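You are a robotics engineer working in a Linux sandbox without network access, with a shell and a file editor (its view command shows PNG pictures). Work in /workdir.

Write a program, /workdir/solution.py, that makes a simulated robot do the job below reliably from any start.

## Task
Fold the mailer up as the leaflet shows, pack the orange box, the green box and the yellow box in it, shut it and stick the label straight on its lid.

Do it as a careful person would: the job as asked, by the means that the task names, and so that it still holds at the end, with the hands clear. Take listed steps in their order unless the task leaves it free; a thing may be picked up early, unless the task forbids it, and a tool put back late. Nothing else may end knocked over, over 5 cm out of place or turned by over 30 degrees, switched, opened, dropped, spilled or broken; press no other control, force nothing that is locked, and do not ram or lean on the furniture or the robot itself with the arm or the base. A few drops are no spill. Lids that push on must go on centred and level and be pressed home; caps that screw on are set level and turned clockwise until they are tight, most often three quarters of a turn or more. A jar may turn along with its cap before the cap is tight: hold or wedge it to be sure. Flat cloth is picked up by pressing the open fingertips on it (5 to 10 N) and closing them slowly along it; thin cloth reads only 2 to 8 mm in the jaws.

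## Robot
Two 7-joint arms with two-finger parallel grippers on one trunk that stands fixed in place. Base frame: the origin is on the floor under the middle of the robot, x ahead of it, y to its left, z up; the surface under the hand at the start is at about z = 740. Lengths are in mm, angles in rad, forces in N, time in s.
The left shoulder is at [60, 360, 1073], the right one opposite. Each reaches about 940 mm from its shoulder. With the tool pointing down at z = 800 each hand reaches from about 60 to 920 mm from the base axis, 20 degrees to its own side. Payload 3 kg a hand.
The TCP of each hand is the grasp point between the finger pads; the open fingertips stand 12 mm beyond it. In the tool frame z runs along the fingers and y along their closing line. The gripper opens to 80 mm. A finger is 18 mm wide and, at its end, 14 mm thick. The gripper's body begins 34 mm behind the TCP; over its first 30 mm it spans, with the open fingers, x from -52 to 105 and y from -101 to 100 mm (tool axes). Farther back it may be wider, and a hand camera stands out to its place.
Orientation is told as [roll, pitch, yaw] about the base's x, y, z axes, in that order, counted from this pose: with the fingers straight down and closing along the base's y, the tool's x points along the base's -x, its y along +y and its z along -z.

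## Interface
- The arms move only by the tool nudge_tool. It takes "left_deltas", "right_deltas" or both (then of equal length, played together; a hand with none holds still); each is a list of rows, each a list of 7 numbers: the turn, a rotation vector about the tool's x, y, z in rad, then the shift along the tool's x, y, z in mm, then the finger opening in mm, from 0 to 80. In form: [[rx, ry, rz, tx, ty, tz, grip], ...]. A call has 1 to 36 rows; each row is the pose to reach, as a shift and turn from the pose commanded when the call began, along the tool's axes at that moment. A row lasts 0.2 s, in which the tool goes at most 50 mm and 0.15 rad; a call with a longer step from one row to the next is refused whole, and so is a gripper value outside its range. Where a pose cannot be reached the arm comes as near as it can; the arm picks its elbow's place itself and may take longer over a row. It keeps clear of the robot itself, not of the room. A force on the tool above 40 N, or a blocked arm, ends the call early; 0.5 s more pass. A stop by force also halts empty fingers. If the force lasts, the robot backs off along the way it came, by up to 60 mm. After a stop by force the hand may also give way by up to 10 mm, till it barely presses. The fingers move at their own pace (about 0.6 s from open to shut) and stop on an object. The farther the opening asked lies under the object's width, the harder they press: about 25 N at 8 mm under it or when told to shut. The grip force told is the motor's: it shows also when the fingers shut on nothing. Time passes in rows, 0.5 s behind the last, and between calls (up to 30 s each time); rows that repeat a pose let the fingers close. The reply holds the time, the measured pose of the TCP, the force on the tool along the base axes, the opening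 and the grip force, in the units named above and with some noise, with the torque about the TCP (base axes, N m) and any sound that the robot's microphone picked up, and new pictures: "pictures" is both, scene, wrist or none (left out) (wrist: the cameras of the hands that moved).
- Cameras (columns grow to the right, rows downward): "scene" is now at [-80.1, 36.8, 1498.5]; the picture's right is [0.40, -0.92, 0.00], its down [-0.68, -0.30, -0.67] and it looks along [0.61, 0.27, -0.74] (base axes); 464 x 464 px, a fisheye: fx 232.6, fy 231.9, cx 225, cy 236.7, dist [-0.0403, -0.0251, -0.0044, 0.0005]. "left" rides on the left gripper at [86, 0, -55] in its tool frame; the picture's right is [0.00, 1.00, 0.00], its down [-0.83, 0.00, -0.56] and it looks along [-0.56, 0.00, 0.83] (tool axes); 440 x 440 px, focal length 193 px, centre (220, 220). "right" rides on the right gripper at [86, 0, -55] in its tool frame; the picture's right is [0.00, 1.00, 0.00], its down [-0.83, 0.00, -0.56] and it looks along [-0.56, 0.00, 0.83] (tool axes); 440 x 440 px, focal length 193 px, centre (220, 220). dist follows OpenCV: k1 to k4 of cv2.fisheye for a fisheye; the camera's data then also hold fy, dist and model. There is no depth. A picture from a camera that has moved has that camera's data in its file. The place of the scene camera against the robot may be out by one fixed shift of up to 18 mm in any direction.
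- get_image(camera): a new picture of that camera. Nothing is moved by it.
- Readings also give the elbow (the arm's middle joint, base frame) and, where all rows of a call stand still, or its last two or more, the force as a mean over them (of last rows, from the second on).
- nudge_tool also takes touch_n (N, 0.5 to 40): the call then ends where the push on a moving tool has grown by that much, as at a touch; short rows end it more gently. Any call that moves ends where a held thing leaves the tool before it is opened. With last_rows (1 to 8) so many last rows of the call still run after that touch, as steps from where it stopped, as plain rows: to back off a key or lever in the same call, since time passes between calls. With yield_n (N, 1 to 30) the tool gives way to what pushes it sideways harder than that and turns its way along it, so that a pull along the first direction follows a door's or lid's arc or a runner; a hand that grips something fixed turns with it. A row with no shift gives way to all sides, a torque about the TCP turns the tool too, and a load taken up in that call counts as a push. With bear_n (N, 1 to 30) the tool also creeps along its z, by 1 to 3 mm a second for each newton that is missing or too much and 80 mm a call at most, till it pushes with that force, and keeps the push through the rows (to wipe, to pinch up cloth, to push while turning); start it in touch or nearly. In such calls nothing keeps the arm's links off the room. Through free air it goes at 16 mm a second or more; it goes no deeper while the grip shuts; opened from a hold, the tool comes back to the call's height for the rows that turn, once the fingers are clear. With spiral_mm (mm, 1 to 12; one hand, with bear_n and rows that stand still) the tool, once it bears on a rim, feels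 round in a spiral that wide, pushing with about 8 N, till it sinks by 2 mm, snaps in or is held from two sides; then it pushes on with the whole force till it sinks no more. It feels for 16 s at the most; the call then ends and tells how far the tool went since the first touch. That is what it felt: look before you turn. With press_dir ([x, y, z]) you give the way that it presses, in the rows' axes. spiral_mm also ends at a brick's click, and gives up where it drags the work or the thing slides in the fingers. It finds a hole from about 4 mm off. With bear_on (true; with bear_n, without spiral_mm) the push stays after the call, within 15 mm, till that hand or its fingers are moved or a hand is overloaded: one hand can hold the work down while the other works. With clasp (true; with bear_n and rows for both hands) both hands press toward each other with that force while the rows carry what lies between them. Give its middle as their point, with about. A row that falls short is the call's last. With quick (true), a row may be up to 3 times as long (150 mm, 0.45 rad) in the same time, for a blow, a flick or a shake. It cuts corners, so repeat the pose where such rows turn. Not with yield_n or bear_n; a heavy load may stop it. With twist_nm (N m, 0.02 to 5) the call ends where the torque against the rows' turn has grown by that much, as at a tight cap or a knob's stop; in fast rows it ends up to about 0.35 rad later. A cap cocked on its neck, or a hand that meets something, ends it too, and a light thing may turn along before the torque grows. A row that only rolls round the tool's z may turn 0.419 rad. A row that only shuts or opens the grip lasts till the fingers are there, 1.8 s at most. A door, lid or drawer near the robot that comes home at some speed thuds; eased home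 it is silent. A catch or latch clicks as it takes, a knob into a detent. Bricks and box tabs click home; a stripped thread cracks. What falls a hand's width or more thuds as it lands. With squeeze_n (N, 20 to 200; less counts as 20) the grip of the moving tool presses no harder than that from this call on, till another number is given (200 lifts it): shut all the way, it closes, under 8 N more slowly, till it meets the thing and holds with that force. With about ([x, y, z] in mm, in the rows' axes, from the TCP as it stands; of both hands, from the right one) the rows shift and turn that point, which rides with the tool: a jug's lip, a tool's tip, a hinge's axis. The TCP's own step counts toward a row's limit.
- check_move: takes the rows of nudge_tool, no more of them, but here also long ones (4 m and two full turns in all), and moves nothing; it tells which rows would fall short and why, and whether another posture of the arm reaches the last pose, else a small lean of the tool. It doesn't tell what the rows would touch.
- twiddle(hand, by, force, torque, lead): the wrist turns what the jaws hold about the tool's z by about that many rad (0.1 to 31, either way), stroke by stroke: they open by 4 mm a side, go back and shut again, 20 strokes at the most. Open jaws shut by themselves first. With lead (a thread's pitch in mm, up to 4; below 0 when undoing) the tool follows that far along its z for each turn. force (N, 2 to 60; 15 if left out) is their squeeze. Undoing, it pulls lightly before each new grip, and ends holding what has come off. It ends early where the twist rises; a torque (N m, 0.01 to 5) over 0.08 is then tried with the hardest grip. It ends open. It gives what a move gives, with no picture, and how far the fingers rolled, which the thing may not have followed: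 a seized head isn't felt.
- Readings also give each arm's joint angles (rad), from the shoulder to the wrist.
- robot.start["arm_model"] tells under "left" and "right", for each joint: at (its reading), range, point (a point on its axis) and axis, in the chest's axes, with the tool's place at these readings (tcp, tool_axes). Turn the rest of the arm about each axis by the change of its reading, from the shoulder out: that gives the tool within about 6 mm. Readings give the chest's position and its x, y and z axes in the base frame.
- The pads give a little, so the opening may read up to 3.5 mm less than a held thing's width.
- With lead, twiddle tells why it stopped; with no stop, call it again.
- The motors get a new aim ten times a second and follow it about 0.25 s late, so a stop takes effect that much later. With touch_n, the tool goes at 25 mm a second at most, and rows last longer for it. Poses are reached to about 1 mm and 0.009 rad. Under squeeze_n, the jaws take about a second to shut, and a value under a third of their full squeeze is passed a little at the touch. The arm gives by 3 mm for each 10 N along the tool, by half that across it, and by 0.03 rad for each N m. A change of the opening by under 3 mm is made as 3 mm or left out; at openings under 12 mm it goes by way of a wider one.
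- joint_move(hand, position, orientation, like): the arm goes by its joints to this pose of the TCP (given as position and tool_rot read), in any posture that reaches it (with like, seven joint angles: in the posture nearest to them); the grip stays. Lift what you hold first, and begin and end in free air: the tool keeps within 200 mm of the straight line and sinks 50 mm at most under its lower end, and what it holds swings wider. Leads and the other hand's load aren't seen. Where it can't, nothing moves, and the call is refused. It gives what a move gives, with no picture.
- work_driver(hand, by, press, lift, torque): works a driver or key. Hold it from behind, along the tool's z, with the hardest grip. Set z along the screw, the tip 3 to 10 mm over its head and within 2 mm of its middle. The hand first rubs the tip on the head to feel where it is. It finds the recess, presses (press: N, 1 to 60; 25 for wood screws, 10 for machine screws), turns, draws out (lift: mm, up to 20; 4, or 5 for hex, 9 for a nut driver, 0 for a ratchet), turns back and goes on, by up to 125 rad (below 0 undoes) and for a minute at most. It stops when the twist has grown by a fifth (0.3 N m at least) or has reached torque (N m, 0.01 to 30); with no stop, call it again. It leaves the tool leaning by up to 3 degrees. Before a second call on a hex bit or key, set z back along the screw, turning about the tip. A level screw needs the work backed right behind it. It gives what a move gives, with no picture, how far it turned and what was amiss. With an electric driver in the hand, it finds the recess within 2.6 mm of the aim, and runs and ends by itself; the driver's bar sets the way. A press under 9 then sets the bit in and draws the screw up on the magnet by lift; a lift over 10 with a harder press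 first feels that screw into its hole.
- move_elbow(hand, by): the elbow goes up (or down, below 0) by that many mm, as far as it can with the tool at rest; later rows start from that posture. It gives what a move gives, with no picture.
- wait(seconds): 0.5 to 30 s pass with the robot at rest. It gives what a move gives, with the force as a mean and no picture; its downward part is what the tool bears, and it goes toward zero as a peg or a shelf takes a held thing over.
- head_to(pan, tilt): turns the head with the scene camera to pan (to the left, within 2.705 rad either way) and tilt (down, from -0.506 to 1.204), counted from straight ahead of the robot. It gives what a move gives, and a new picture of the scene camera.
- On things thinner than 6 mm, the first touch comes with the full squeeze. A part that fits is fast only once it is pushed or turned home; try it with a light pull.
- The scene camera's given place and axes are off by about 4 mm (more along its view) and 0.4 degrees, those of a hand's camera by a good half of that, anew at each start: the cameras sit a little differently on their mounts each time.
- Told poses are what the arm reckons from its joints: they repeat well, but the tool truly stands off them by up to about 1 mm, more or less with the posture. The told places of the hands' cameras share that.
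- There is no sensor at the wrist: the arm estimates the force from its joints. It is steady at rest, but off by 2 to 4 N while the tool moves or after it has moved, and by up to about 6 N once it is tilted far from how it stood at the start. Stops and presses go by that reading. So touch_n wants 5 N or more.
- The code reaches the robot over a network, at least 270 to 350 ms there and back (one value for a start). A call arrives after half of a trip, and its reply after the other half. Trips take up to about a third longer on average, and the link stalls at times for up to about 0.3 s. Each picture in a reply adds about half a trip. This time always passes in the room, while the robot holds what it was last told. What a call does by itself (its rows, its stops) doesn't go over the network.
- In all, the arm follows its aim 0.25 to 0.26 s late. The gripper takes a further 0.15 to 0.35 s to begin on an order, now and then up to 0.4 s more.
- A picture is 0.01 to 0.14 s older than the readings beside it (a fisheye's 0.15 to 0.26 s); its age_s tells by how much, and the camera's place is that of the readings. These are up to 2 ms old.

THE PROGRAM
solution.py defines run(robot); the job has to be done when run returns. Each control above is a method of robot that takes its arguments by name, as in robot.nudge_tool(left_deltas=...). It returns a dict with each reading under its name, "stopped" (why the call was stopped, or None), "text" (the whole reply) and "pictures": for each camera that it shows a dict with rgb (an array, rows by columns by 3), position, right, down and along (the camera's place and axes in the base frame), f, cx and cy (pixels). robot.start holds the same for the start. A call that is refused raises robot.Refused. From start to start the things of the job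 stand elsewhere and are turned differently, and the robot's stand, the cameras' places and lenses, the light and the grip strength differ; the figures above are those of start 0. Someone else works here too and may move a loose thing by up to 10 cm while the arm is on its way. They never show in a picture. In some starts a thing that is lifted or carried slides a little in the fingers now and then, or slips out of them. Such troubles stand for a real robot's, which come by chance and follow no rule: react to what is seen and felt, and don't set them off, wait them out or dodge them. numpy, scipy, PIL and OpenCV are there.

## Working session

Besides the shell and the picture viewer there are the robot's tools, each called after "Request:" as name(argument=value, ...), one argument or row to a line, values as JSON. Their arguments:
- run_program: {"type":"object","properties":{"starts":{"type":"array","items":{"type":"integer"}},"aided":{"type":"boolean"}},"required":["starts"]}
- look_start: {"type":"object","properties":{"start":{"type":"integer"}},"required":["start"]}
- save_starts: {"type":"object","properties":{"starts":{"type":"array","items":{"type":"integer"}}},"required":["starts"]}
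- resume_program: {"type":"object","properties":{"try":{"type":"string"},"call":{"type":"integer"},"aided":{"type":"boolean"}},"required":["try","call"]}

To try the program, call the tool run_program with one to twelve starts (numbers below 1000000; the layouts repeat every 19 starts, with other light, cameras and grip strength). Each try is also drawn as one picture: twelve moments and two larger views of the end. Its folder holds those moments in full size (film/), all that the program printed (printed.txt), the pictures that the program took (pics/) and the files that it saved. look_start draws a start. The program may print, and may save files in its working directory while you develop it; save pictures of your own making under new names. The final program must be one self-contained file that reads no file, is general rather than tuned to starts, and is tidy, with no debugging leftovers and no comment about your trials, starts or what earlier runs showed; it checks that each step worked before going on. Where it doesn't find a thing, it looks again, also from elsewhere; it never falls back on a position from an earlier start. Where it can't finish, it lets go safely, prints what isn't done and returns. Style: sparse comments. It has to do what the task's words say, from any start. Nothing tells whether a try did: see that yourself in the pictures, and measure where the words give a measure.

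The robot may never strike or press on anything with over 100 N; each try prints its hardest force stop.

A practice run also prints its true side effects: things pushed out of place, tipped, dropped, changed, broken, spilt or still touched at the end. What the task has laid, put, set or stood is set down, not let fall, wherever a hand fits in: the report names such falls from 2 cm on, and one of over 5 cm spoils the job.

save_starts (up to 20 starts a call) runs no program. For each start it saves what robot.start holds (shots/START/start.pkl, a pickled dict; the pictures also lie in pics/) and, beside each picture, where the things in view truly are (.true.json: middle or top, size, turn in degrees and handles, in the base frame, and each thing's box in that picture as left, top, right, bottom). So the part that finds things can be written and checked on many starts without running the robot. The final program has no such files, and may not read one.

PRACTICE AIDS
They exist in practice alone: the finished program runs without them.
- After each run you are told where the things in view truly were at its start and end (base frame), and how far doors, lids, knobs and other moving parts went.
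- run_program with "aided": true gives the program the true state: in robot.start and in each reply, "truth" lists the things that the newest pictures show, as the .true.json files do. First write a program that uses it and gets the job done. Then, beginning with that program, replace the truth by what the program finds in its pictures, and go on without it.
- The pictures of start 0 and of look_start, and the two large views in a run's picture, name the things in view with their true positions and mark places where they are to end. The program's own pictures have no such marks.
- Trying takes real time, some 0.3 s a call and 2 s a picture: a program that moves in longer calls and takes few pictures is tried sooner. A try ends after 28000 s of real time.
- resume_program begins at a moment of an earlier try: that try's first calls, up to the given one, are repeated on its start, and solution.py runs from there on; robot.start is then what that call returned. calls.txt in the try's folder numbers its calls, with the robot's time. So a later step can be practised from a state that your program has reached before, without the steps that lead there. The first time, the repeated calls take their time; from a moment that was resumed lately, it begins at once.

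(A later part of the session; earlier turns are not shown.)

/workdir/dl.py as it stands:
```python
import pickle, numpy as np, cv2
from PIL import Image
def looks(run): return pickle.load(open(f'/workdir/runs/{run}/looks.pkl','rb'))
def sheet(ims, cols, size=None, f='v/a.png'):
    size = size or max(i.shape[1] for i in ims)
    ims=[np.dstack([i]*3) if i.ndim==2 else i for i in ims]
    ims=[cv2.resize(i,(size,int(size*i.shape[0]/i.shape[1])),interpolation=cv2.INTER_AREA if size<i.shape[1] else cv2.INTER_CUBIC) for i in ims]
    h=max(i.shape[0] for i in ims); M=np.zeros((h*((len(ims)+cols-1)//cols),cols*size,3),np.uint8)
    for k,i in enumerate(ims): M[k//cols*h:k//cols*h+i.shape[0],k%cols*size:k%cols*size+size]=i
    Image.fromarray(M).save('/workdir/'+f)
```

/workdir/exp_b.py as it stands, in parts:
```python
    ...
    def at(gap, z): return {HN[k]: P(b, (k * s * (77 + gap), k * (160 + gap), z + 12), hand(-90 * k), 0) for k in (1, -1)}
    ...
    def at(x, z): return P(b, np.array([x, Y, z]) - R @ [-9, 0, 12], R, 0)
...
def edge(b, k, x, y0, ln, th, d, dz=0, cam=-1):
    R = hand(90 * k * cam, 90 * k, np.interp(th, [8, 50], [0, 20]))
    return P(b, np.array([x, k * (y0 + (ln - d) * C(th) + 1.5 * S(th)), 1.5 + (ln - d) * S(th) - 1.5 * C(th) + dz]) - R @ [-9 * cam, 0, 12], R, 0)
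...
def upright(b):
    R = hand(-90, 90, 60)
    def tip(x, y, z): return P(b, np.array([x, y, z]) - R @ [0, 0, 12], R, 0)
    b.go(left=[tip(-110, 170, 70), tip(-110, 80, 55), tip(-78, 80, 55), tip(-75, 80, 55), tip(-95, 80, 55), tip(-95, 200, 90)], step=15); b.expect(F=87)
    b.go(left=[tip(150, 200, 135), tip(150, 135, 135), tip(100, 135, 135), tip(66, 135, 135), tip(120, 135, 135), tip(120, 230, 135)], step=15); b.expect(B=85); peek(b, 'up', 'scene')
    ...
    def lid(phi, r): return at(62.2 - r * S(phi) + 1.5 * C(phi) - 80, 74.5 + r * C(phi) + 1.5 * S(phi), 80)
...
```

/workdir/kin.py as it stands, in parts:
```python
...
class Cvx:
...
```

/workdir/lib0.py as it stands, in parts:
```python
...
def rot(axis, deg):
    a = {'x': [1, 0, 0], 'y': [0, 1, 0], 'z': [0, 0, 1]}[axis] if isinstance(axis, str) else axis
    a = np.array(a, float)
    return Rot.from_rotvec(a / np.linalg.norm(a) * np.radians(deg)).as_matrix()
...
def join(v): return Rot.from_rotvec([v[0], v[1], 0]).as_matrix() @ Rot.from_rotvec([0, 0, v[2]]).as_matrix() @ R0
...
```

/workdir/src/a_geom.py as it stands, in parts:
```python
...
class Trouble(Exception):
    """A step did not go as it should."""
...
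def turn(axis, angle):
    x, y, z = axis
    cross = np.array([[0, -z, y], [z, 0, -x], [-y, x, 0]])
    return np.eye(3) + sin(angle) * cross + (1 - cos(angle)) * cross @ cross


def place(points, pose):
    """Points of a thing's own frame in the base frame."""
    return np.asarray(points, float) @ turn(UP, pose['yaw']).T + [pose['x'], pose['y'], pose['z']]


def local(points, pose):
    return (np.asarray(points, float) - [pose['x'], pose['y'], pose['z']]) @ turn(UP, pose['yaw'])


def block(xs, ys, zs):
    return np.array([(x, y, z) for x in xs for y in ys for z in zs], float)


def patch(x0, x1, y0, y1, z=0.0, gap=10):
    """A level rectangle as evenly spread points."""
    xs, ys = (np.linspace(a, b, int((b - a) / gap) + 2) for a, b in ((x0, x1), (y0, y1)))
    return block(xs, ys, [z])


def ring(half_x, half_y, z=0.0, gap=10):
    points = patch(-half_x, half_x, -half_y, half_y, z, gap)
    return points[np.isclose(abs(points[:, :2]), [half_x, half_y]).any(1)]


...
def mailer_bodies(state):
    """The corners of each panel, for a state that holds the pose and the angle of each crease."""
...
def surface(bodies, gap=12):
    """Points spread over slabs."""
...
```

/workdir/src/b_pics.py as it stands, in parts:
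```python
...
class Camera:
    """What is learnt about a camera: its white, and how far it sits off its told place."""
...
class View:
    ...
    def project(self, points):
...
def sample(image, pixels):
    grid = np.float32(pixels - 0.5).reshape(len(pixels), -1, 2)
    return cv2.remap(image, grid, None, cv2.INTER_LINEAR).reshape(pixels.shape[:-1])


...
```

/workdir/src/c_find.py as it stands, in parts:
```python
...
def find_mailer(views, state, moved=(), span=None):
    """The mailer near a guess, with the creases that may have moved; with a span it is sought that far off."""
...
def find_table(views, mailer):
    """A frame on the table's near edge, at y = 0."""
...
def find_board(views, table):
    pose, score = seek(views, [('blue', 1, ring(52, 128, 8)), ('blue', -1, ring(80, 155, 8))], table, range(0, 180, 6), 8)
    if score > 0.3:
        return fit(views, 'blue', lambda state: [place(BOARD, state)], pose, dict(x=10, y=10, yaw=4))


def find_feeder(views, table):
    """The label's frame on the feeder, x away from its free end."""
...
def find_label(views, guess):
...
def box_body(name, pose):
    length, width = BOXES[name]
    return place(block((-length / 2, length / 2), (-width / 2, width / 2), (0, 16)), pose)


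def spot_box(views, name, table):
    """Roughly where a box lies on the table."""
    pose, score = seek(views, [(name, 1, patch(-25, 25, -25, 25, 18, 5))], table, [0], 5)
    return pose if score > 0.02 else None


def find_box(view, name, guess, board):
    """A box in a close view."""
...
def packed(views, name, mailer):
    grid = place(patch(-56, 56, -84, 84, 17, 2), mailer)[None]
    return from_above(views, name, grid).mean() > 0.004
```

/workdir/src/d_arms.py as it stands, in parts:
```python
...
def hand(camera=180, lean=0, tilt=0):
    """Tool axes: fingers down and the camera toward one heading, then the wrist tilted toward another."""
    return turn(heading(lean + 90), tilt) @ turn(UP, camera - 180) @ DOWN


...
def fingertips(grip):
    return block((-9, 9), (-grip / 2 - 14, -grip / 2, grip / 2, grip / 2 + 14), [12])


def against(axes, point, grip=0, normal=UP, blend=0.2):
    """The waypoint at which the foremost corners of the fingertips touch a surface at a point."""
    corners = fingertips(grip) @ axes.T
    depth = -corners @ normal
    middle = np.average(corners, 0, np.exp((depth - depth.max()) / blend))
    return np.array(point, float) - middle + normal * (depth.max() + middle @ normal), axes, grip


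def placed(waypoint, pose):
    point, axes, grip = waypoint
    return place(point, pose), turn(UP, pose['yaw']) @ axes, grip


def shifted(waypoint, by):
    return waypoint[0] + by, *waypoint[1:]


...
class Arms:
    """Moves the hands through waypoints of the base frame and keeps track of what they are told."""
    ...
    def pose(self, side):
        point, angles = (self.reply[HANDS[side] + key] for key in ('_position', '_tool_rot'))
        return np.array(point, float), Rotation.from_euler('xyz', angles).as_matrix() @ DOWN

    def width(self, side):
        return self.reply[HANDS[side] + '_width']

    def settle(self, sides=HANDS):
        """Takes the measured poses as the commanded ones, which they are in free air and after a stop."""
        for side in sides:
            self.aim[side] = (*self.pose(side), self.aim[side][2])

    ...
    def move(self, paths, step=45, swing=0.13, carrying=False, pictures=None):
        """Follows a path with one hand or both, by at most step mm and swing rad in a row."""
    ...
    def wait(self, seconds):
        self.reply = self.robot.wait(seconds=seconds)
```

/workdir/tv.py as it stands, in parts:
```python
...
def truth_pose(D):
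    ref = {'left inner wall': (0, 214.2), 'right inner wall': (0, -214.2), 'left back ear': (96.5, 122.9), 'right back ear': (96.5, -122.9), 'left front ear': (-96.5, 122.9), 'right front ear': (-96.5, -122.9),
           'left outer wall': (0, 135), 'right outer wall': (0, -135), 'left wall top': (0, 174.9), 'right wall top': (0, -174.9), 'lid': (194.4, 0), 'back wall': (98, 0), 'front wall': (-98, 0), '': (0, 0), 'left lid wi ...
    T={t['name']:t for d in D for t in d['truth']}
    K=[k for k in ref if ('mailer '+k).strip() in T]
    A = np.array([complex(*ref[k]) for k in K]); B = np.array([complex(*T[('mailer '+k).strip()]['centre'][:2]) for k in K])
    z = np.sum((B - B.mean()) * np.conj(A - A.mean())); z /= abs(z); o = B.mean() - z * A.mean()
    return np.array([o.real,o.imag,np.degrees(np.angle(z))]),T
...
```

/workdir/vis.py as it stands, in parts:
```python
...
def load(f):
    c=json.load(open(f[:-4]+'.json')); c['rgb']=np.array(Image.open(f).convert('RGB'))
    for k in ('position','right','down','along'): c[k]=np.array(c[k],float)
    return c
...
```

```bash
cd /workdir && cat > src/e_job.py <<'E'


# ---- The job ----

# What a step needs free round the mailer: rectangles (x0, x1, y0, y1) and how low it reaches in them.
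ROOM = {}
# Each box: its place in the mailer, the hand's sideways tilt there, and the grip's distance from its middle and slant.
SLOTS = {'orange': ((-17, -41, 39.5), 16, 25, 10), 'green': ((-14, 43, 37), -16, 18, 10), 'yellow': ((-12, 1, 43.5), 0, 16, 22)}


def clearance(room, pose, obstacles, offsets=np.zeros((1, 3))):
    """The least gap between rectangles round a pose and the obstacles as high as they, for each shift of the pose."""
    points = local(obstacles - offsets[:, None], dict(pose, z=TABLE))
    least = np.full(len(offsets), 1000.0)
    for x0, x1, y0, y1, lowest in room:
        dx = np.maximum(x0 - points[..., 0], points[..., 0] - x1)
        dy = np.maximum(y0 - points[..., 1], points[..., 1] - y1)
        gaps = np.where((dx > 0) & (dy > 0), np.hypot(dx, dy), np.maximum(dx, dy))
        least = np.minimum(least, np.where(points[..., 2] > lowest - 3, gaps, 1000).min(1))
    return least


def distance(a, b):
    """How far two poses lie apart, a degree counting as 2 mm; half turns do not count."""
    return np.hypot(a['x'] - b['x'], a['y'] - b['y']) + 2 * abs((a['yaw'] - b['yaw'] + 90) % 180 - 90)


def at_rim(side, x, crease, length, angle, bite, camera):
    """The fingertip at the rim of a flap that has risen by an angle about a crease at that y."""
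    axes = hand(90 * side * camera, 90 * side, np.interp(angle, [8, 50], [0, 20]))
    radius = length - bite
    y, z = crease + radius * cos(angle) + 1.5 * sin(angle), 1.5 + radius * sin(angle) - 1.5 * cos(angle)
    return at(axes, (x, side * y, z), 0, (-9 * camera, 0, 12))


def knee(lid):
    """The crease of the tuck flap for an angle of the lid."""
    return np.array([62.2 - 119.5 * sin(lid), 0, 74.5 + 119.5 * cos(lid)])


def nip(point, grip=0, tilt=45, lift=0):
    """One corner of the pads at a point, the hand reaching along x; lift shifts it toward the upper jaw."""
    across = np.array([cos(tilt), 0, sin(tilt)])
    return at(turn(across, 40) @ hand(90, 180, tilt), point + lift * across, grip, (-9, 0, 12))


class Job:
    def __init__(self, robot):
        self.robot, self.arms = robot, Arms(robot)
        self.cameras = {name: Camera(name, picture) for name, picture in robot.start['pictures'].items()}
        self.mailer = dict(dict.fromkeys(list(PANELS)[1:], 0.0), x=500.0, y=0.0, z=TABLE, yaw=0.0)
        self.table = self.board = self.label = None
        self.views = []
        self.boxes = {}

    # -- Moving --

    def both(self, paths, frame=None, **options):
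        paths = {side: [placed(waypoint, frame or self.mailer) for waypoint in path] for side, path in paths.items()}
        return self.arms.move(paths, **options)

    def go(self, side, *path, **options):
        return self.both({side: path}, **options)

    def fly(self, paths, **options):
        """A move that ends in free air."""
        reply = self.both(paths, **options)
        self.arms.settle(paths)
        return reply

    def here(self, side, frame=None):
        point, axes, grip = self.arms.aim[side]
        frame = frame or self.mailer
        return local(point, frame), turn(UP, -frame['yaw']) @ axes, grip

    def lifted(self, side, height, frame=None):
        waypoint = self.here(side, frame)
        return shifted(waypoint, max(0, height - waypoint[0][2]) * UP)

    def aside(self, side):
        return [tcp(hand(90 * side, 90 * side, 12), (20, 370 * side, 280), 80)]

    def press(self, side, axes, point, grip, depth, start):
        """Comes down on a point from a waypoint above it and pushes with about 2.5 N for each mm of depth."""
        self.fly({side: [start, against(axes, point + 25 * UP, grip), against(axes, point + 4 * UP, grip)]})
        self.go(side, against(axes, point - depth * UP, grip), step=1.6)

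    def hold_flap(self, side):
        axes = hand(90 * side, 90 * side, 20)
        self.press(side, axes, np.array([0, 190 * side, 3]), 80, 10, tcp(axes, (0, 230 * side, 150), 80))

    def hold_wall(self, side, axes, x):
        self.press(side, axes, np.array([x, 95.5 * side, 76.5]), 0, 9, against(axes, (x, 170 * side, 150)))

    def let_go(self, side):
        """Takes a holding hand up and outward."""
        waypoint = self.here(side)
        self.fly({side: [shifted(waypoint, (0, 0, 25)), shifted(waypoint, (0, 80 * side, 100))]})

    def feel_table(self, waypoints):
        """Touches the table with fingertips meant to be level with it; tells how far up they must go to skim it."""
        self.fly({side: [shifted(waypoint, 7 * UP)] for side, waypoint in waypoints.items()})
        self.both({side: [shifted(waypoint, -2 * UP)] * 2 for side, waypoint in waypoints.items()}, step=2)
        heights = {side: self.arms.pose(side)[0][2] - TABLE - waypoint[0][2] for side, waypoint in waypoints.items()}
        if max(heights.values()) > 2:
            raise Trouble('a finger came down on something')
        return {side: (height + 0.4) * UP for side, height in heights.items()}

    def withdraw(self):
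        """Lets go of whatever the hands touch and draws them out along their fingers."""
        for side in HANDS:
            self.arms.settle()
            point, axes, grip = self.here(side)
            if self.arms.width(side) > grip + 1.5:
                grip = min(80, self.arms.width(side) + 14)
            out = point - 90 * axes[:, 2] + 8 * UP
            if point[2] < 255:
                try:
                    self.go(side, *[(point, axes, grip)] * 3, (out, axes, grip), step=10)
                except Trouble:
                    continue

    # -- Looking --

    def seen(self, reply):
        return [View(self.cameras[name], picture, reply.get(name + '_width')) for name, picture in reply['pictures'].items()]

    def peek(self, paths, pictures='wrist', **options):
        return self.seen(self.fly({side: [*path, path[-1]] for side, path in paths.items()}, pictures=pictures, **options))

    def overview(self, camera=90, tilt=12, x=20, y=204, z=264):
        frame = dict(self.mailer, yaw=0.0)
        paths = {side: [self.lifted(side, 200, frame), tcp(hand(camera * side, 90 * side, tilt), (x, y * side, z), 80)]
                 for side in HANDS}
        self.views = self.peek(paths, 'both', frame=frame)
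        return self.views

    def look(self, expected=()):
        """Finds the mailer again, and the angles of the creases that were to move."""
        guess, moved = {**self.mailer, **dict(expected)}, list(expected)
        for viewpoint in ({}, dict(x=-50, y=250, z=330), dict(x=70, y=250, z=330)):
            views = self.overview(**viewpoint)
            found = find_mailer(views, guess, moved) or find_mailer(views, guess, moved, (250, 350))
            if found:
                self.mailer = found
                return
            moved = list(PANELS)[1:]
        raise Trouble('the mailer cannot be made out')

    def survey(self):
        """Finds everything; the flat blank, seen from three sides, also shows how the cameras sit."""
        self.robot.head_to(pan=0.0, tilt=0.9)
        self.look()
        views = self.views + self.overview(180, 0, 30, 180, 230) + self.overview(-90, 0, 60, 190, 240)
        self.mailer = fit(views, 'warm', mailer_bodies, self.mailer, dict(x=20, y=20, yaw=5), (6, 4, 3, 2, 2, 1.5), True)
        for viewpoint in (dict(x=-40, y=330, z=330), dict(x=120, y=330, z=330), None):
            self.table = self.table or find_table(views, self.mailer)
            if self.table:
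                self.board = self.board or find_board(views, self.table)
                self.label = self.label or find_feeder(views, self.table)
            if self.board and self.label:
                self.boxes = {name: None for name in BOXES}
                return
            if viewpoint:
                views = views + self.overview(180, 0, **viewpoint)
        raise Trouble('the table edge, the board or the label cannot be found')

    # -- Room to work --

    def obstacles(self):
        things = [place(ring(65, 140, 8), self.board), place(ring(60, 59, 0) + (26, 0, 0), self.label),
                  place(ring(57, 38), self.label)]
        if self.boxes:
            things.append(place(ring(42, 108, 24), self.board))
        return np.vstack(things)

    def best_place(self, rooms, depths, extra=()):
        """A pose square to the table that is free for the first of the rooms, and for as many more as can be."""
        start = dict(self.table)
        offsets = block(depths, np.arange(-200, 251, 5), [0]) @ turn(UP, start['yaw']).T
        obstacles = np.vstack([self.obstacles(), *extra])
        gaps = np.array([clearance(ROOM[room], start, obstacles, offsets) for room in rooms])
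        centres = offsets + (start['x'], start['y'], 0)
        worth = 20 * np.minimum(gaps[0], 14) + 10 * np.cumprod(gaps >= 10, 0).sum(0) + 0.2 * np.minimum(gaps[0], 30)
        worth -= 0.02 * abs(centres[:, 1] - 30) + 0.02 * abs(centres[:, 0] - 490)
        x, y, _ = centres[worth.argmax()]
        return dict(start, x=x, y=y), gaps[0, worth.argmax()]

    def slide(self, start, goal):
        count = int(max(np.hypot(goal['x'] - start['x'], goal['y'] - start['y']) / 8, abs(goal['yaw'] - start['yaw']) / 2)) + 1
        return [{key: start[key] + (goal[key] - start[key]) * (i + 1) / count for key in goal} for i in range(count)]

    def make_room(self, rooms):
        """Drags the mailer by its front wall if the next step would come too near the other things."""
        extra = [place(PEELING, self.label)] if rooms[0] == 'lid' else []
        gap = clearance(ROOM[rooms[0]], self.mailer, np.vstack([self.obstacles(), *extra]))[0]
        goal, better = self.best_place(rooms, np.arange(75, 136, 10), extra)
        depth = local((self.mailer['x'], self.mailer['y'], 0), self.table)[0]
        if gap > min(8, better - 3) and abs(self.mailer['yaw'] - goal['yaw']) < 8 and 66 < depth < 150:
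            return
        wall = -61.5 - 58 * cos(self.mailer['front'])

        def jaws(z, grip):
            return tcp(hand(90), (wall, 35, z), grip)

        self.fly({1: [jaws(250, 36), jaws(100, 36)], -1: self.aside(-1)})
        self.go(1, jaws(60, 36), *[jaws(60, 0)] * 4, step=10)
        self.arms.move({1: [placed(jaws(60, 0), pose) for pose in self.slide(self.mailer, goal)]})
        self.mailer.update(goal)
        self.fly({1: [jaws(60, 30)] * 3 + [jaws(110, 30), jaws(250, 30)]}, step=25)
        self.look()

    # -- Folding --

    def square_up(self, rooms):
        """Cages the flat blank between two fingers and lays it square, its front wall over the table's edge."""
        goal = self.best_place(rooms, [100])[0]
        diagonal = 1 if self.mailer['yaw'] > goal['yaw'] else -1

        def post(side, gap, z):
            return at(hand(-90 * side), (side * diagonal * (76.3 + gap), side * (160.7 + gap), z))

        for height in (110, 50, 50, 50, 50):
            before = self.mailer
            views = self.peek({side: [post(side, 10, height)] for side in HANDS}, 'both')
            self.mailer = find_mailer([view for view in views if view.camera.name != 'scene'], before)
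            if not self.mailer:
                self.mailer = before
                raise Trouble('the blank has moved')
            if height < 100 and distance(before, self.mailer) < 3:
                break
        skim = self.feel_table({side: post(side, 10, 0) for side in HANDS})
        posts = {side: shifted(post(side, 0.5, 0), skim[side]) for side in HANDS}
        self.both({side: [shifted(post(side, 10, 0), skim[side]), posts[side]] for side in HANDS}, step=2.5)
        poses = self.slide(self.mailer, goal)
        self.arms.move({side: [placed(posts[side], pose) for pose in poses + [goal] * 2] for side in HANDS})
        self.mailer.update(goal)
        self.fly({side: [post(side, 4, 1), post(side, 6, 10), post(side, 6, 100)] for side in HANDS})

    def raise_front(self):
        """Hooks the front wall from below at the table's edge and bends it well past upright."""
        holder, hook = hand(180, 0, 40), hand(180, 180, 20)

        def finger(x, z):
            return at(hook, (x, 60, z), 0, (-9, 0, 12))

        def under(angle):
            radius = np.interp(angle, [25, 50, 70, 90], [70.5, 71, 71, 60])
            rim = finger(-61.5 - radius * cos(angle) - 1.5 * sin(angle), 1.5 + radius * sin(angle) - 1.5 * cos(angle))
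            return shifted(rim, hook[:, 2] * np.interp(angle, [70, 90], [13, 0]))

        self.both({1: [at(hook, (-150, 150, 170)), finger(-150, 100)],
                   -1: [against(holder, (33, -130, 170), 80), against(holder, (33, -45, 80), 80)]})
        self.fly({1: [finger(-145, -13)], -1: [against(holder, (33, -45, 7), 80)]})
        self.both({1: [finger(-131, -13)], -1: [against(holder, (33, -45, -4), 80), against(holder, (30, -45, -8), 80)]}, step=1.6)
        self.go(1, *map(under, [*range(0, 140, 5), *range(140, 157, 2)]))
        self.arms.wait(8)
        self.fly({1: [*map(under, range(150, 69, -10)), finger(-105, 80), finger(-115, 150)]})
        self.fly({-1: [against(holder, (33, -45, 120), 80)]})

    def raise_wing(self):
        """Clasps the lid by its wings and lifts the right one by friction, which gives a finger room beneath it."""
        def rim(side, angle, bite, by=0):
            return shifted(at_rim(side, 205, 87.5, 62.5, angle, bite, -1), by)

        self.both({side: [rim(side, 0, -30, 150 * UP)] for side in HANDS})
        skim = self.feel_table({side: rim(side, 0, -8) for side in HANDS})
        self.both({side: [rim(side, 0, bite, skim[side]) for bite in (-8, 0, 4, 4)] for side in HANDS}, step=2)
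        self.go(-1, *[rim(-1, angle, np.interp(angle, [30, 70], [4, 2])) for angle in range(3, 61, 3)])
        self.fly({-1: [rim(-1, angle, -4, -3 * UP) for angle in range(54, 15, -8)] + [rim(-1, 20, -15), rim(-1, 20, -15, 100 * UP)],
                  1: [rim(1, 0, bite, skim[1]) for bite in (2, 0, -2, -2, -2, -10)] + [rim(1, 0, -10, 130 * UP)]})

    def lift_back(self):
        """Lifts lid and back wall by the raised wing until they no longer lie flat."""
        def under(angle, y=-103, up=0):
            point = (75.5 + 121 * cos(angle) - 12 * sin(angle), y, 2.3 + 121 * sin(angle) + 12 * cos(angle) + up)
            return at(hand(90, -90, 50), point, 0, (9, 0, 12))

        def holder(z):
            return tcp(hand(), (-28, 20, z), 80)

        self.both({1: [holder(200)], -1: [under(0, -190, 150), under(0, -165, 80)]})
        self.fly({1: [holder(19)], -1: [under(0, -152, 2)]})
        self.both({1: [holder(6)], -1: [under(0, -134)]}, step=1.8)
        self.go(-1, under(0, -130, 10), under(0, -120, 30), under(4), step=5)
        self.go(-1, *map(under, range(8, 113, 4)))
        self.fly({-1: [*map(under, range(104, 23, -8)), under(24, -190)]})
        self.fly({1: [holder(30), holder(200)]})

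    def raise_back(self):
        """Pushes the back wall well past upright with a finger behind the lid."""
        def behind(angle, out=0):
            stations = [18, 30, 45, 60, 105, 125, 150]
            lean = np.interp(angle, stations, [-80, -78, -75, -72, -70, -62, -58])
            tilt = np.interp(angle, stations, [60, 65, 70, 72, 72, 62, 55])
            radius = np.interp(angle, stations, [118, 108, 100, 95, 95, 88, 85])
            axes, normal = hand(lean + 180, lean, tilt), np.array([sin(angle), 0, -cos(angle)])
            point = np.array([61.5 + radius * cos(angle), -76 - out, 1.5 + radius * sin(angle)]) + 1.5 * normal
            return against(axes, point, 0, normal, 3)

        self.both({-1: [shifted(behind(18, 130), 130 * UP)]})
        self.hold_flap(1)
        self.fly({-1: [behind(18, 110)]})
        self.go(-1, *map(behind, [18, *range(20, 125, 4), *range(127, 149, 3)]))
        self.arms.wait(8)
        self.fly({-1: [*map(behind, range(140, 55, -8)), behind(56, 140)]})
        self.let_go(1)

    def push_wing(self, side, axes, y, start, end, dwell=0):
        """Pushes a wing of the standing lid along x."""
        away = (start, side * 230, 140)
        self.fly({side: [at(axes, (start, side * 230, 190)), at(axes, away), at(axes, (start, side * y, 137))]})
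        self.go(side, *[at(axes, (end, side * y, 137))] * (1 + dwell), step=14)
        self.fly({side: [at(axes, (start, side * (y + 5), 137)), at(axes, away)]})

    def fold_ears(self, side):
        """Sweeps both ears inward one by one, then bends them together past square."""
        def jaws(x, y, grip, z=20):
            return at(hand(-90 * side, 90 * side, 50), (x, side * y, z), grip, (9, 0, 12))

        self.hold_flap(-side)
        if self.mailer['back'] > 76:
            # With the back wall leaning out a little, its ear swings clear of the side flap.
            self.push_wing(-1, hand(90, -90, 70), 118, 0, 78)
        self.fly({side: [jaws(20, 230, 80, 150), jaws(20, 220, 80, 90)]})
        self.go(side, jaws(48, 175, 80), jaws(48, 134, 80), step=20)
        self.go(side, jaws(20, 134, 80), jaws(0, 132, 80), jaws(0, 118, 56), jaws(0, 99, 44), jaws(0, 99, 44), step=8)
        self.go(side, jaws(0, 185, 44), jaws(-125, 185, 0), jaws(-125, 134, 0), step=20)
        self.go(side, jaws(-70, 136, 0), jaws(-50, 130, 0), jaws(-36, 116, 0), jaws(-32, 99, 0), step=8)
        self.go(side, jaws(-32, 160, 0), jaws(2, 160, 48), jaws(2, 150, 48), step=20)
        self.go(side, jaws(2, 120, 48), jaws(2, 95, 40), step=8)
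        self.go(side, jaws(2, 76, 40), jaws(2, 76, 76), jaws(2, 76, 76), step=5)
        self.arms.wait(3)
        self.go(side, jaws(7, 76, 76), step=2)
        self.arms.wait(3)
        self.fly({side: [jaws(0, 130, 50, 30), jaws(0, 200, 50, 80)]}, step=15)
        self.let_go(-side)

    def stand_walls(self):
        """Nudges the front and back wall upright."""
        axes = hand(-90, 90, 60)
        self.hold_flap(-1)
        self.fly({1: [at(axes, (-110, 200, 150)), at(axes, (-110, 170, 70))]})
        self.go(1, *[at(axes, (x, y, 55)) for x, y in ((-110, 80), (-78, 80), (-75, 80), (-95, 80))], at(axes, (-95, 200, 90)), step=15)
        self.push_wing(1, axes, 135, 140, 66)
        self.let_go(-1)

    def flatten_wing(self):
        """Bends the right wing back out of the right wall's way."""
        self.hold_wall(1, hand(180, 90, 40), -10)
        self.push_wing(-1, hand(90, -90, 70), 120, 10, 88, 5)
        self.let_go(1)

    def fold_wall(self, side):
        if side > 0:
            self.hold_flap(-1)
        else:
            self.hold_wall(1, hand(180, 90, 40), -10)
        x = -5 if side > 0 else -25
        self.roll_wall(side, x)
        self.latch_wall(side, x)
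        self.let_go(-side)

    def roll_wall(self, side, x):
        """Lifts the flap's end by friction and rolls it up over the ears until the jaws straddle it."""
        def rim(angle, bite, by=0):
            return shifted(at_rim(side, 0, 176, 72, angle, bite, 1), by)

        def behind(outer, fold, radius, tilt, grip, camera=180, share=1.0):
            inner = outer + fold
            y = 98.5 + 73 * cos(outer) + 6.8 * cos(outer + fold / 2) + radius * cos(inner) + 1.5 * sin(inner)
            z = 1.5 + 73 * sin(outer) + 6.8 * sin(outer + fold / 2) + radius * sin(inner) - 1.5 * cos(inner)
            axes = hand(180 - side * (180 - camera), 90 * side, tilt)
            corners = fingertips(grip) @ axes.T
            foremost = np.average(corners, 0, np.exp(-side * corners[:, 1] / 1.5))
            return np.array([x * share, side * y, z]) - foremost * (0, 1, 1), axes, grip

        def straddle(z, tilt, grip):
            return at(hand(180, 90 * side, tilt), (x, side * 101, z), grip, (0, side * grip / 2, 12))

        self.go(side, rim(0, -8, 130 * UP))
        skim = self.feel_table({side: rim(0, -8)})[side]
        self.go(side, *[rim(0, bite, skim) for bite in (-8, 2, 6, 6)], step=1.3)
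        self.go(side, *[rim(angle, np.interp(angle, [20, 60], [6, 3])) for angle in range(3, 61, 3)])
        self.go(side, behind(3, 80, 50, 20, 0, 90, 0), behind(12, 82, 45, 20, 0, 100, 0.3),
                behind(22, 82, 45, 22, 0, 140, 0.7), behind(32, 82, 45, 28, 0), step=6)
        self.go(side, behind(40, 82, 45, 35, 70), behind(50, 82, 45, 42, 70), behind(60, 84, 45, 44, 70), step=6)
        self.go(side, behind(72, 86, 45, 38, 70), behind(72, 86, 45, 38, 42), behind(80, 88, 45, 30, 42),
                behind(88, 90, 45, 22, 42), step=6)
        self.go(side, straddle(50, 10, 42), straddle(35, 0, 42), step=4)
        self.go(side, *[straddle(35, 0, grip) for grip in (36, 30, 24)], step=3)

    def latch_wall(self, side, x):
        """Squeezes the double wall and rocks the palm on its top until the tabs click into the floor."""
        def palm(z, tilt=0, grip=0):
            return at(hand(180, -90 * side, tilt), (x, side * 95, z - 20), grip, (0, 0, -14))

        self.go(side, *[palm(82)] * 4, step=2)
        for _ in range(4):
            if self.arms.width(side) < 12:
                break
            self.go(side, *[palm(82, 6)] * 3, *[palm(82, -4)] * 3, palm(82), swing=0.045)
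        reply = self.go(side, palm(70), step=1.6)
        for _ in range(30):
            if 'click' in reply['text']:
                break
            z = max(self.arms.pose(side)[0][2] - TABLE + 23.7, 65)
            reply = self.go(side, *[palm(z, 8)] * 3, *[palm(z, -3)] * 2, swing=0.045)
        else:
            raise Trouble('the tabs did not click')
        self.go(side, palm(76), step=2, swing=0.045)
        self.arms.settle([side])
        self.fly({side: [(*self.here(side)[:2], 36)] * 3 + [palm(140, 0, 36)]}, step=20)

    # -- Packing --

    def choose_grip(self, name):
        """The box's frame turned so that the hand comes from the end with most room, and the opening to use."""
        box, (_, _, back, _), width = self.boxes[name], SLOTS[name], BOXES[name][1]
        others = [place(ring(*np.divide(BOXES[other], 2), 16, 4), pose) for other, pose in self.boxes.items() if pose and other != name]
        obstacles = np.vstack([*others, surface(mailer_bodies(self.mailer)), place(ring(80, 60), self.label)])
        choices = []
        for yaw in ((box['yaw'] + 40) % 180 - 40 + flip for flip in (0, -180, 180)):
            for spare in (16, 8):
                half = (width + spare) / 2
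                room = [(-back - 14, -back + 10, -half - 17, half + 17, 5), (-back - 60, -back + 35, -104, 104, 45),
                        (-back - 135, -back, -18, 18, 30)]
                gap = clearance(room, dict(box, yaw=yaw), obstacles)[0]
                if -110 < yaw < 155:
                    choices.append((min(gap, 4) + spare / 10 - abs(yaw - 50) / 200, dict(box, yaw=yaw), 2 * half))
        return max(choices, key=lambda choice: choice[0])[1:]

    def find_boxes(self, view):
        for name, guess in self.boxes.items():
            self.boxes[name] = guess and find_box(view, name, guess, self.board)

    def pick(self, name):
        _, _, back, slant = SLOTS[name]
        self.go(1, *self.aside(1))
        for shift in (0, 150, -150):
            rough = {other: spot_box(self.views, other, self.table) for other in self.boxes}
            if rough[name]:
                break
            self.views = self.peek({-1: [tcp(hand(), (40, shift, 280), 80)]}, 'both', frame=dict(self.board, yaw=0.0))
        else:
            raise Trouble(f'the {name} box cannot be found')
        above = dict(rough[name], yaw=(self.board['yaw'] + 40) % 180 - 40)
        view, = self.peek({-1: [tcp(hand(), (10, 0, 170), 80)]}, frame=above)
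        self.boxes = {other: guess and (find_box(view, other, guess, self.board) or guess) for other, guess in rough.items()}

        def jaws(up, grip):
            return at(hand(180, 180, slant), (-back, 0, 7 + up), grip)

        for height in (80, 40, 40, 40, 40, 40):
            frame, opening = self.choose_grip(name)
            view, = self.peek({-1: [jaws(height, opening)]}, frame=frame, step=30)
            self.boxes[name] = find_box(view, name, frame, self.board)
            if not self.boxes[name]:
                raise Trouble(f'the {name} box is not where it was')
            if height < 80 and distance(frame, self.boxes[name]) < 6:
                break
        frame, opening = self.choose_grip(name)
        self.go(-1, jaws(20, opening), jaws(0, opening), *[jaws(0, 0)] * 4, frame=frame, step=5)
        if abs(self.arms.width(-1) - BOXES[name][1] + 2) > 5:
            raise Trouble(f'the {name} box is not in the jaws')
        self.go(-1, jaws(120, 0), frame=frame, step=25, carrying=True)

    def pack(self, name):
        (x, y, z), tilt, _, _ = SLOTS[name]
        axes, opening = hand(180, 90, tilt), BOXES[name][1] + 7

        def way(grip):
            return [tcp(hand(), (-25, -170, 135), grip), tcp(axes, (x, 0.7 * y, 130), grip), tcp(axes, (x, 0.8 * y, z + 25), grip)]

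        self.pick(name)
        self.go(-1, *way(0), step=30, carrying=True)
        self.go(-1, tcp(axes, (x, y, z)), step=4, carrying=True)
        self.fly({-1: [tcp(axes, (x, y, z), opening)] * 4 + way(opening)[::-1]}, step=30)

    # -- Shutting --

    def pin(self, side):
        self.hold_wall(side, hand(-90 * side, 90 * side, 75), -43)

    def fold_tuck(self):
        """Pinches the tuck flap from the side and rolls it forward."""
        def jaws(angle, y=-72, grip=0):
            point = knee(0) + 52 * np.array([-sin(angle), 0, cos(angle)]) + (0, y, 0)
            return tcp(turn((0, 1, 0), -angle) @ hand(90, -90, 90), point, grip)

        self.pin(1)
        self.fly({-1: [jaws(0, -230, 70), jaws(0, -130, 70)]})
        self.go(-1, jaws(0, -72, 70), *[jaws(0)] * 4, step=20)
        self.go(-1, *map(jaws, [*range(5, 101, 5), 100, 100, 100, *range(95, 59, -5)]))
        self.fly({-1: [jaws(58, -72, 30)] * 3 + [jaws(58, -220, 30)]}, step=25)
        self.let_go(1)

    def fold_wing(self, side):
        """Brings a wing round with one finger and squeezes it against the lid."""
        def jaws(x, y, grip=60):
            return at(hand(-90 * side, 90 * side, 80), (x + grip / 2, side * y, 145), grip)

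        def round_to(angle):
            radius = np.interp(angle, [0, 90, 150], [48, 46, 42])
            x = 66 - radius * sin(angle) + 1.5 * cos(angle) + np.interp(angle, [80, 100], [14, 0])
            return jaws(x, 87.5 + radius * cos(angle) + 1.5 * sin(angle), 60 if angle < 115 else 68 - x)

        self.pin(-side)
        self.fly({side: [jaws(106, 220), jaws(106, 135)]}, step=30)
        self.go(side, *map(round_to, range(0, 111, 10)))
        self.go(side, *map(round_to, range(115, 156, 5)), step=4)
        self.arms.wait(4)
        self.fly({side: [*map(round_to, range(145, 114, -10)), jaws(24, 85), jaws(24, 130), jaws(24, 220)]}, step=15)
        self.let_go(-side)

    def shut_lid(self):
        """Straddles the crease of the tuck flap, carries the lid down with the flap bent in, and presses it home."""
        def jaws(x, z, grip):
            return at(hand(90), (x + grip / 2, 0, z), grip)

        def hug(lid, tuck, radius):
            angle = lid + tuck
            x, _, z = knee(lid) + [1.5 * cos(angle) - radius * sin(angle), 0, 1.5 * sin(angle) + radius * cos(angle)]
            rear = 62.2 + (1.5 - (z - 74.5) * sin(lid)) / cos(lid)
            return jaws(x, z, min(80, rear - x))

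        def on_lid(lid, radius):
            return jaws(-17.8 - radius * sin(lid) + 1.5 * cos(lid), 74.5 + radius * cos(lid) + 1.5 * sin(lid), 80)

        self.go(1, tcp(hand(90), (20, 230, 300), 60))
        self.pin(-1)
        self.fly({1: [jaws(25, 290, 60), jaws(25, 255, 60)]})
        self.go(1, jaws(25, 232, 60), jaws(27, 215, 60), jaws(27, 195, 60), jaws(22, 180, 60), hug(0, 112, 48), step=5)
        self.go(1, *[hug(lid, 112, np.interp(lid, [20, 40, 61], [48, 44, 36])) for lid in range(3, 58, 3)])
        self.go(1, *[hug(lid, np.interp(lid, [62, 70], [112, 106]), np.interp(lid, [58, 70], [37, 27])) for lid in range(58, 71, 2)])
        self.go(1, on_lid(68, 50), on_lid(66, 72), on_lid(67, 95), on_lid(80, 97), step=4)
        self.go(1, on_lid(88, 100), on_lid(92, 100), on_lid(92, 100), step=2)
        self.fly({1: [on_lid(70, 100), jaws(-100, 200, 80)]}, step=15)
        self.let_go(-1)

    # -- The label --

    def peel_label(self):
        self.go(-1, *self.aside(-1))
        for x, z in ((45, 110), (45, 70), (30, 90), (60, 90), (45, 70)):
            views = self.peek({1: [tcp(hand(), (x, 0, z), 80)]}, frame=self.label)
            before, found = self.label, find_label(views, self.label)
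            self.label = found or find_feeder(views + self.overview(), self.table) or before
            if found and z < 100 and distance(before, found) < 3:
                break
        else:
            raise Trouble('the label cannot be made out')
        end, inward = np.array([-41.0, 0, 0]), np.array([sin(45), 0, -cos(45)])
        self.fly({1: [nip(end - 60 * inward + 80 * UP, 40), nip(end - 40 * inward, 40)]}, frame=self.label)
        self.go(1, nip(end, 40), *[nip(end + up * UP, grip) for grip, up in ((30, 0), (20, 0), (10, 1), (0, 3), (0, 4), (0, 4), (0, 4))],
                frame=self.label, step=8)
        self.go(1, nip(end + (39, 0, 104)), frame=self.label, step=5, carrying=True)

    def stick_label(self):
        """Sets the hanging label's far edge on the lid, lays it down, and pins it while the jaws let go."""
        def corner(x, z, grip=0, tilt=45):
            return nip(np.array([x, 0, z]), grip, tilt, grip / 2)

        def arc(angle):
            return corner(58.7 - 98 * cos(angle), 75 + 98 * sin(angle), 0, np.interp(angle, [10, 53], [52, 45]))

        presser = hand(-40, -40, 40)
        self.fly({1: [corner(0, 180)]}, step=12, carrying=True)
        self.go(1, corner(0, 170), corner(0, 154), step=3, carrying=True)
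        self.go(1, *map(arc, range(51, 14, -3)))
        self.go(1, corner(-36.5, 92, 0, 52), step=2)
        self.go(-1, tcp(hand(-60, -60, 40), (60, -230, 200)))
        self.press(-1, presser, np.array([35, -10, 76.5]), 0, 2.5, against(presser, (100, -100, 150)))
        self.go(1, *[corner(-36.5, 92, grip, 52) for grip in (4, 8, 12, 12, 12)])
        self.go(1, corner(-45, 92, 12, 52), corner(-75, 86, 12, 52), step=2)
        self.fly({1: [corner(-110, 110, 12, 52), corner(-110, 200, 12, 52), *self.aside(1)]}, step=25)
        self.fly({-1: [against(presser, (35, -10, 95)), at(hand(), (35, 0, 95))]}, step=20)
        for x, y in block((42, 14, -14, -42), (-20, 20), [0])[:, :2]:
            self.go(-1, *[at(hand(), (x, y, z)) for z in (84, 79, 76, 73.5, 73.5, 84)])

    # -- The order of work --

    def attempt(self, step, done, expected=(), rooms=()):
        """Does a step and looks at the result, up to three times."""
        for _ in range(3):
            try:
                if rooms:
                    self.make_room(rooms)
                step()
                failed = None
            except Trouble as trouble:
                failed = trouble
                self.withdraw()
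            self.look(expected)
            if done(failed):
                return
        raise Trouble(failed or 'it did not stay as it should')

    def steps(self):
        return []
E
echo ok
```

```text
ok
```

```bash
cd /workdir && python3 - <<'E'
s=open('src/e_job.py').read()
i=s.index("    # -- The order of work --")
s=s[:i]+'''    def check_label(self):
        self.look()
        middle = dict(self.mailer, z=TABLE + 76.5)
        label = find_label([view for view in self.views if view.camera.name != 'scene'], middle)
        if not label or distance(label, middle) > 20:
            raise Trouble('the label is not seen straight on the lid')

    # -- The order of work --

    def attempt(self, step, rooms, angles=(), done=lambda: True):
        """Does a step and looks at what came of it, up to three times.

        angles gives, for each crease that moves, the angle it should come to rest at and by how much it may miss.
        """
        angles = dict(angles)
        for _ in range(3):
            trouble = None
            try:
                if rooms:
                    self.make_room(rooms)
                step()
            except Trouble as error:
                trouble = error
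                self.withdraw()
            self.look({crease: float(angle) for crease, (angle, _) in angles.items()})
            if not trouble and done() and all(abs(self.mailer[crease] - angle) <= slack for crease, (angle, slack) in angles.items()):
                return
        raise trouble or Trouble('it does not look as it should')

    def squared(self):
        depth = local((self.mailer['x'], self.mailer['y'], 0), self.table)[0]
        return 88 < depth < 110 and abs(self.mailer['yaw'] - self.table['yaw']) < 3

    def steps(self):
        rooms = list(ROOM)

        def step(action, room, angles=(), done=lambda: True):
            return lambda: self.attempt(action, rooms[rooms.index(room):] if room else [], angles, done)

        def ears(wall, angle):
            return {(wall + ' ear', side): (angle, 90) for side in HANDS}

        def inward(side):
            return {('front ear', side): (85, 25), ('back ear', side): (85, 25), 'front': (85, 15), 'back': (72, 20)}

        def double(side):
            return {('outer', side): (90, 6), ('top', side): (80, 40), ('inner', side): (100, 40),
                    ('front ear', side): (90, 25), ('back ear', side): (90, 25), 'front': (89, 8), 'back': (89, 8)}

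        def pack(name):
            self.attempt(lambda: self.pack(name), rooms[rooms.index('pack'):], (), lambda: packed(self.views, name, self.mailer))
            del self.boxes[name]

        return [
            ('find the things', self.survey),
            ('lay the blank square', step(lambda: self.square_up(rooms), None, (), self.squared)),
            ('raise the front wall', step(self.raise_front, None, {'front': (86, 8), **ears('front', -26)})),
            ('raise a wing', step(self.raise_wing, 'wing', {('wing', -1): (30, 13), ('wing', 1): (0, 15)})),
            ('lift the back wall', step(self.lift_back, 'back', {'back': (31, 13), 'lid': (0, 20), ('wing', -1): (33, 25)})),
            ('raise the back wall', step(self.raise_back, 'back', {'back': (82, 7), 'lid': (0, 20), **ears('back', -7)})),
            ('fold in the right ears', step(lambda: self.fold_ears(-1), 'right ears', inward(-1))),
            ('fold in the left ears', step(lambda: self.fold_ears(1), 'left ears', inward(1))),
            ('stand the walls upright', step(self.stand_walls, 'left ears', {'front': (87, 5), 'back': (85, 5), ('wing', 1): (0, 20)})),
            ('fold and lock the left wall', step(lambda: self.fold_wall(1), 'left wall', double(1))),
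            ('flatten the right wing', step(self.flatten_wing, 'right wall', {('wing', -1): (-4, 14)})),
            ('fold and lock the right wall', step(lambda: self.fold_wall(-1), 'right wall', double(-1))),
            *[(f'pack the {name} box', lambda name=name: pack(name)) for name in BOXES],
            ('fold the tuck flap', step(self.fold_tuck, 'lid', {'tuck': (51, 14), 'lid': (0, 15)})),
            ('fold the right wing', step(lambda: self.fold_wing(-1), 'lid', {('wing', -1): (90, 7), 'lid': (0, 15)})),
            ('fold the left wing', step(lambda: self.fold_wing(1), 'lid', {('wing', 1): (90, 7), 'lid': (0, 15)})),
            ('shut the lid', step(self.shut_lid, 'lid', {'lid': (90, 4), 'back': (90, 5), 'tuck': (89, 20)})),
            ('peel the label', self.peel_label),
            ('stick the label on', self.stick_label),
            ('check the label', self.check_label)]


def run(robot):
    job = Job(robot)
    steps = job.steps()
    for i, (_, step) in enumerate(steps):
        try:
            step()
        except Trouble as trouble:
            job.withdraw()
            print(f'Stopped: {trouble}. Not done: ' + ', '.join(name for name, _ in steps[i:]) + '.')
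            return
    print('The mailer is folded, packed, shut and labelled.')
'''
s=s.replace("ROOM = {}\n","ROOM = dict.fromkeys(['front', 'wing', 'back', 'right ears', 'left ears', 'left wall', 'right wall', 'pack', 'lid'], [(-60, 60, -90, 90, 0)])\nPEELING = patch(-170, -60, -60, 60)\n")
open('src/e_job.py','w').write(s)
E
cat > mock2.py <<'E'
"""dry run of src/ with perfect perception: python3 mock2.py START [sweep]"""
import sys, glob, json, pickle, warnings, types
warnings.simplefilter('ignore')
import numpy as np
import kin, mock as mk, sweep as sw
m=types.ModuleType('sol'); exec(''.join(open(f).read() for f in sorted(glob.glob('/workdir/src/*.py'))),m.__dict__)
KEY={'front':'F','back':'B','lid':'lid','tuck':'tuck',**{(k,s):n+v for s,n in ((1,'l'),(-1,'r')) for k,v in {'front ear':'FE','back ear':'BE','wing':'W','outer':'O','top':'T','inner':'I'}.items()}}
LAY=pickle.load(open('/workdir/v/layouts.pkl','rb'))
def make(start,cls=mk.Mock,every=2):
    r=cls(start,every); Y=LAY[start]; m.Camera=lambda *a:None; j=m.Job(r); r.job=j
    def sync():
        r.O=np.array([j.mailer['x'],j.mailer['y'],740.]); r.M=kin.rot('z',j.mailer['yaw']); r.ang={KEY[k]:v for k,v in j.mailer.items() if k in KEY}
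    nudge=r.nudge_tool
    def nt(**k):
        sync(); st=[f.name for f in __import__('traceback').extract_stack()]
        r.only=not any(n in st for n in ('overview','aside','make_room','pick','peel_label')) and r.count>=r.first and not getattr(r,'all',0)
        r.count+=1; rep=nudge(**k); rep['text']='click'
        if 'pick' in st and rep['right_width']==0: rep['right_width']=m.BOXES[r.box][1]-2
        return rep
    r.nudge_tool=nt; r.count=0; r.first=3
    parts=r.parts
    def pp():
        A,P=parts()
        return A,(([] if r.only else P[:17])+P[17:])
    if cls is mk.Mock: r.parts=pp
    def survey():
        j.mailer.update(Y['mailer']); j.table,j.board,j.label=dict(Y['table']),dict(Y['board']),dict(Y['label']); j.boxes=dict.fromkeys(m.BOXES)
        j.overview(); j.overview(180,0,30,180,230); j.overview(-90,0,60,190,240)
        if cls is mk.Mock: r.extra=[kin.Cvx('board',m.place(m.BOARD,j.board)),kin.Cvx('feeder',m.place(m.block((-34,86),(-59,59),(-75,0)),j.label))]+[kin.Cvx(n,m.box_body(n,Y[n])) for n in m.BOXES]
    def look(expected=()):
        j.mailer.update(expected); j.overview(); r.count=0
    j.survey=survey; j.look=look; j.seen=lambda rep:[types.SimpleNamespace(camera=types.SimpleNamespace(name=''))]
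    pick=j.pick
    def pk(n): r.box=n; r.extra=[e for e in r.extra if e.name!=n]; return pick(n)
    j.pick=pk
    m.find_mailer=lambda v,s,*a:dict(s); m.spot_box=lambda v,n,t:dict(Y[n]); m.find_box=lambda v,n,g,b:dict(Y[n]); m.packed=lambda *a:True; m.find_label=lambda v,g:dict(g)
    j.feel_table=(lambda f:lambda w:{s:0.4*m.UP for s in f(w)})(j.feel_table)
    return r,j
if __name__=='__main__':
    if sys.argv[1]=='sweep':
        r,j=make(0,sw.M2); m.Job.make_room=lambda s,r:None
        for n,f in j.steps():
            r.tag=n
            if n=='peel the label': j.mailer0=dict(j.mailer); j.label=dict(j.label,yaw=0.); 
            f()
        pickle.dump((sw.HM,j.mailer,j.label),open('v/hm.pkl','wb'))
    else:
        for s in sys.argv[1:]:
            print('== start',s); r,j=make(int(s)); last=None
            for n,f in j.steps():
                r.tag=n; f()
                p=(round(j.mailer['x']),round(j.mailer['y']))
                if p!=last: print('   ',n,p); last=p
            print('time',round(r.t),'calls',r.n)
E
cat > mklay.py <<'E'
from tv import *
import json
flat={n:0. for n in PANELS if n!='floor'}; LAY={}
for s in range(19):
    S=pickle.load(open(f'shots/{s}/start.pkl','rb'))
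    truth=[t for c in ('scene','left','right') for t in json.load(open(f'shots/{s}/pics/000_{c}.true.json'))['things']]
    tp,T=truth_pose([dict(truth=truth)]); Y=dict(mailer=dict(x=tp[0],y=tp[1],yaw=tp[2]))
    def P(n,z,off=0): t=T[n]; return dict(x=t['centre'][0],y=t['centre'][1],z=z,yaw=t['yaw']+off)
    Y['board']=P('service kit board',740); Y['label']=P('label',815.5,90)
    for n in BOXES: Y[n]=P(n+' box',748)
    # scene calibrated on the true blank
    cam=Camera('scene',S['pictures']['scene']); v=View(cam,S['pictures']['scene']); st=dict(flat,z=740,**Y['mailer'])
    fit([v],'warm',mailer_bodies,st,dict(x=.3,y=.3,yaw=.1),(12,8,5,3,2),True)
    xs=np.arange(200,480,1.); G=block(xs,np.arange(-330,330,6.),[740]).reshape(len(xs),-1,3); px=v.project(G)
    L=sample(v.maps['light'],px); ok=sample(v.maps['brown'],px).max(0)<2; b=sample(v.maps['brown'],px)
    pr=np.nanmedian(np.where(b>0.1,np.nan,L),1); lvl=np.nanmedian(pr[-40:]); e=xs[np.where(pr<lvl-0.12)[0].max()]
    Y['table']=dict(x=e,y=0.,z=740.,yaw=0.); LAY[s]=Y; print(s,e,round(tp[0]-e),end=' | ')
pickle.dump(LAY,open('v/layouts.pkl','wb'))
E
python3 mklay.py 2>/dev/null
```

```text
0 401.0 122 | 1 347.0 136 | 2 348.0 107 | 3 432.0 -17 | 4 350.0 168 | 5 296.0 158 | 6 437.0 86 | 
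```

```bash
cd /workdir && sed -i "s/lvl=np.nanmedian(pr\[-40:\]); e=xs\[np.where(pr<lvl-0.12)\[0\].max()\]/pr=np.nanmedian(np.where(b>0.1,np.nan,L),1); i=np.where((pr>-0.35)\&(np.minimum.accumulate(np.nan_to_num(pr)[::-1])[::-1]>-0.45))[0].min(); e=xs[i]+9/; s/pr=np.nanmedian(np.where(b>0.1,np.nan,L),1); pr=/pr=/" mklay.py && python3 -W ignore mklay.py
```

```text
0 401.0 122 | 1 354.0 129 | 2 357.0 98 | 3 438.0 -23 | 4 356.0 162 | 5 301.0 153 | 6 352.0 171 | Traceback (most recent call last):
  File "/workdir/mklay.py", line 9, in <module>
    Y['board']=P('service kit board',740); Y['label']=P('label',815.5,90)
               ~^^^^^^^^^^^^^^^^^^^^^^^^^
  File "/workdir/mklay.py", line 8, in P
    def P(n,z,off=0): t=T[n]; return dict(x=t['centre'][0],y=t['centre'][1],z=z,yaw=t['yaw']+off)
                        ~^^^
KeyError: 'service kit board'
```

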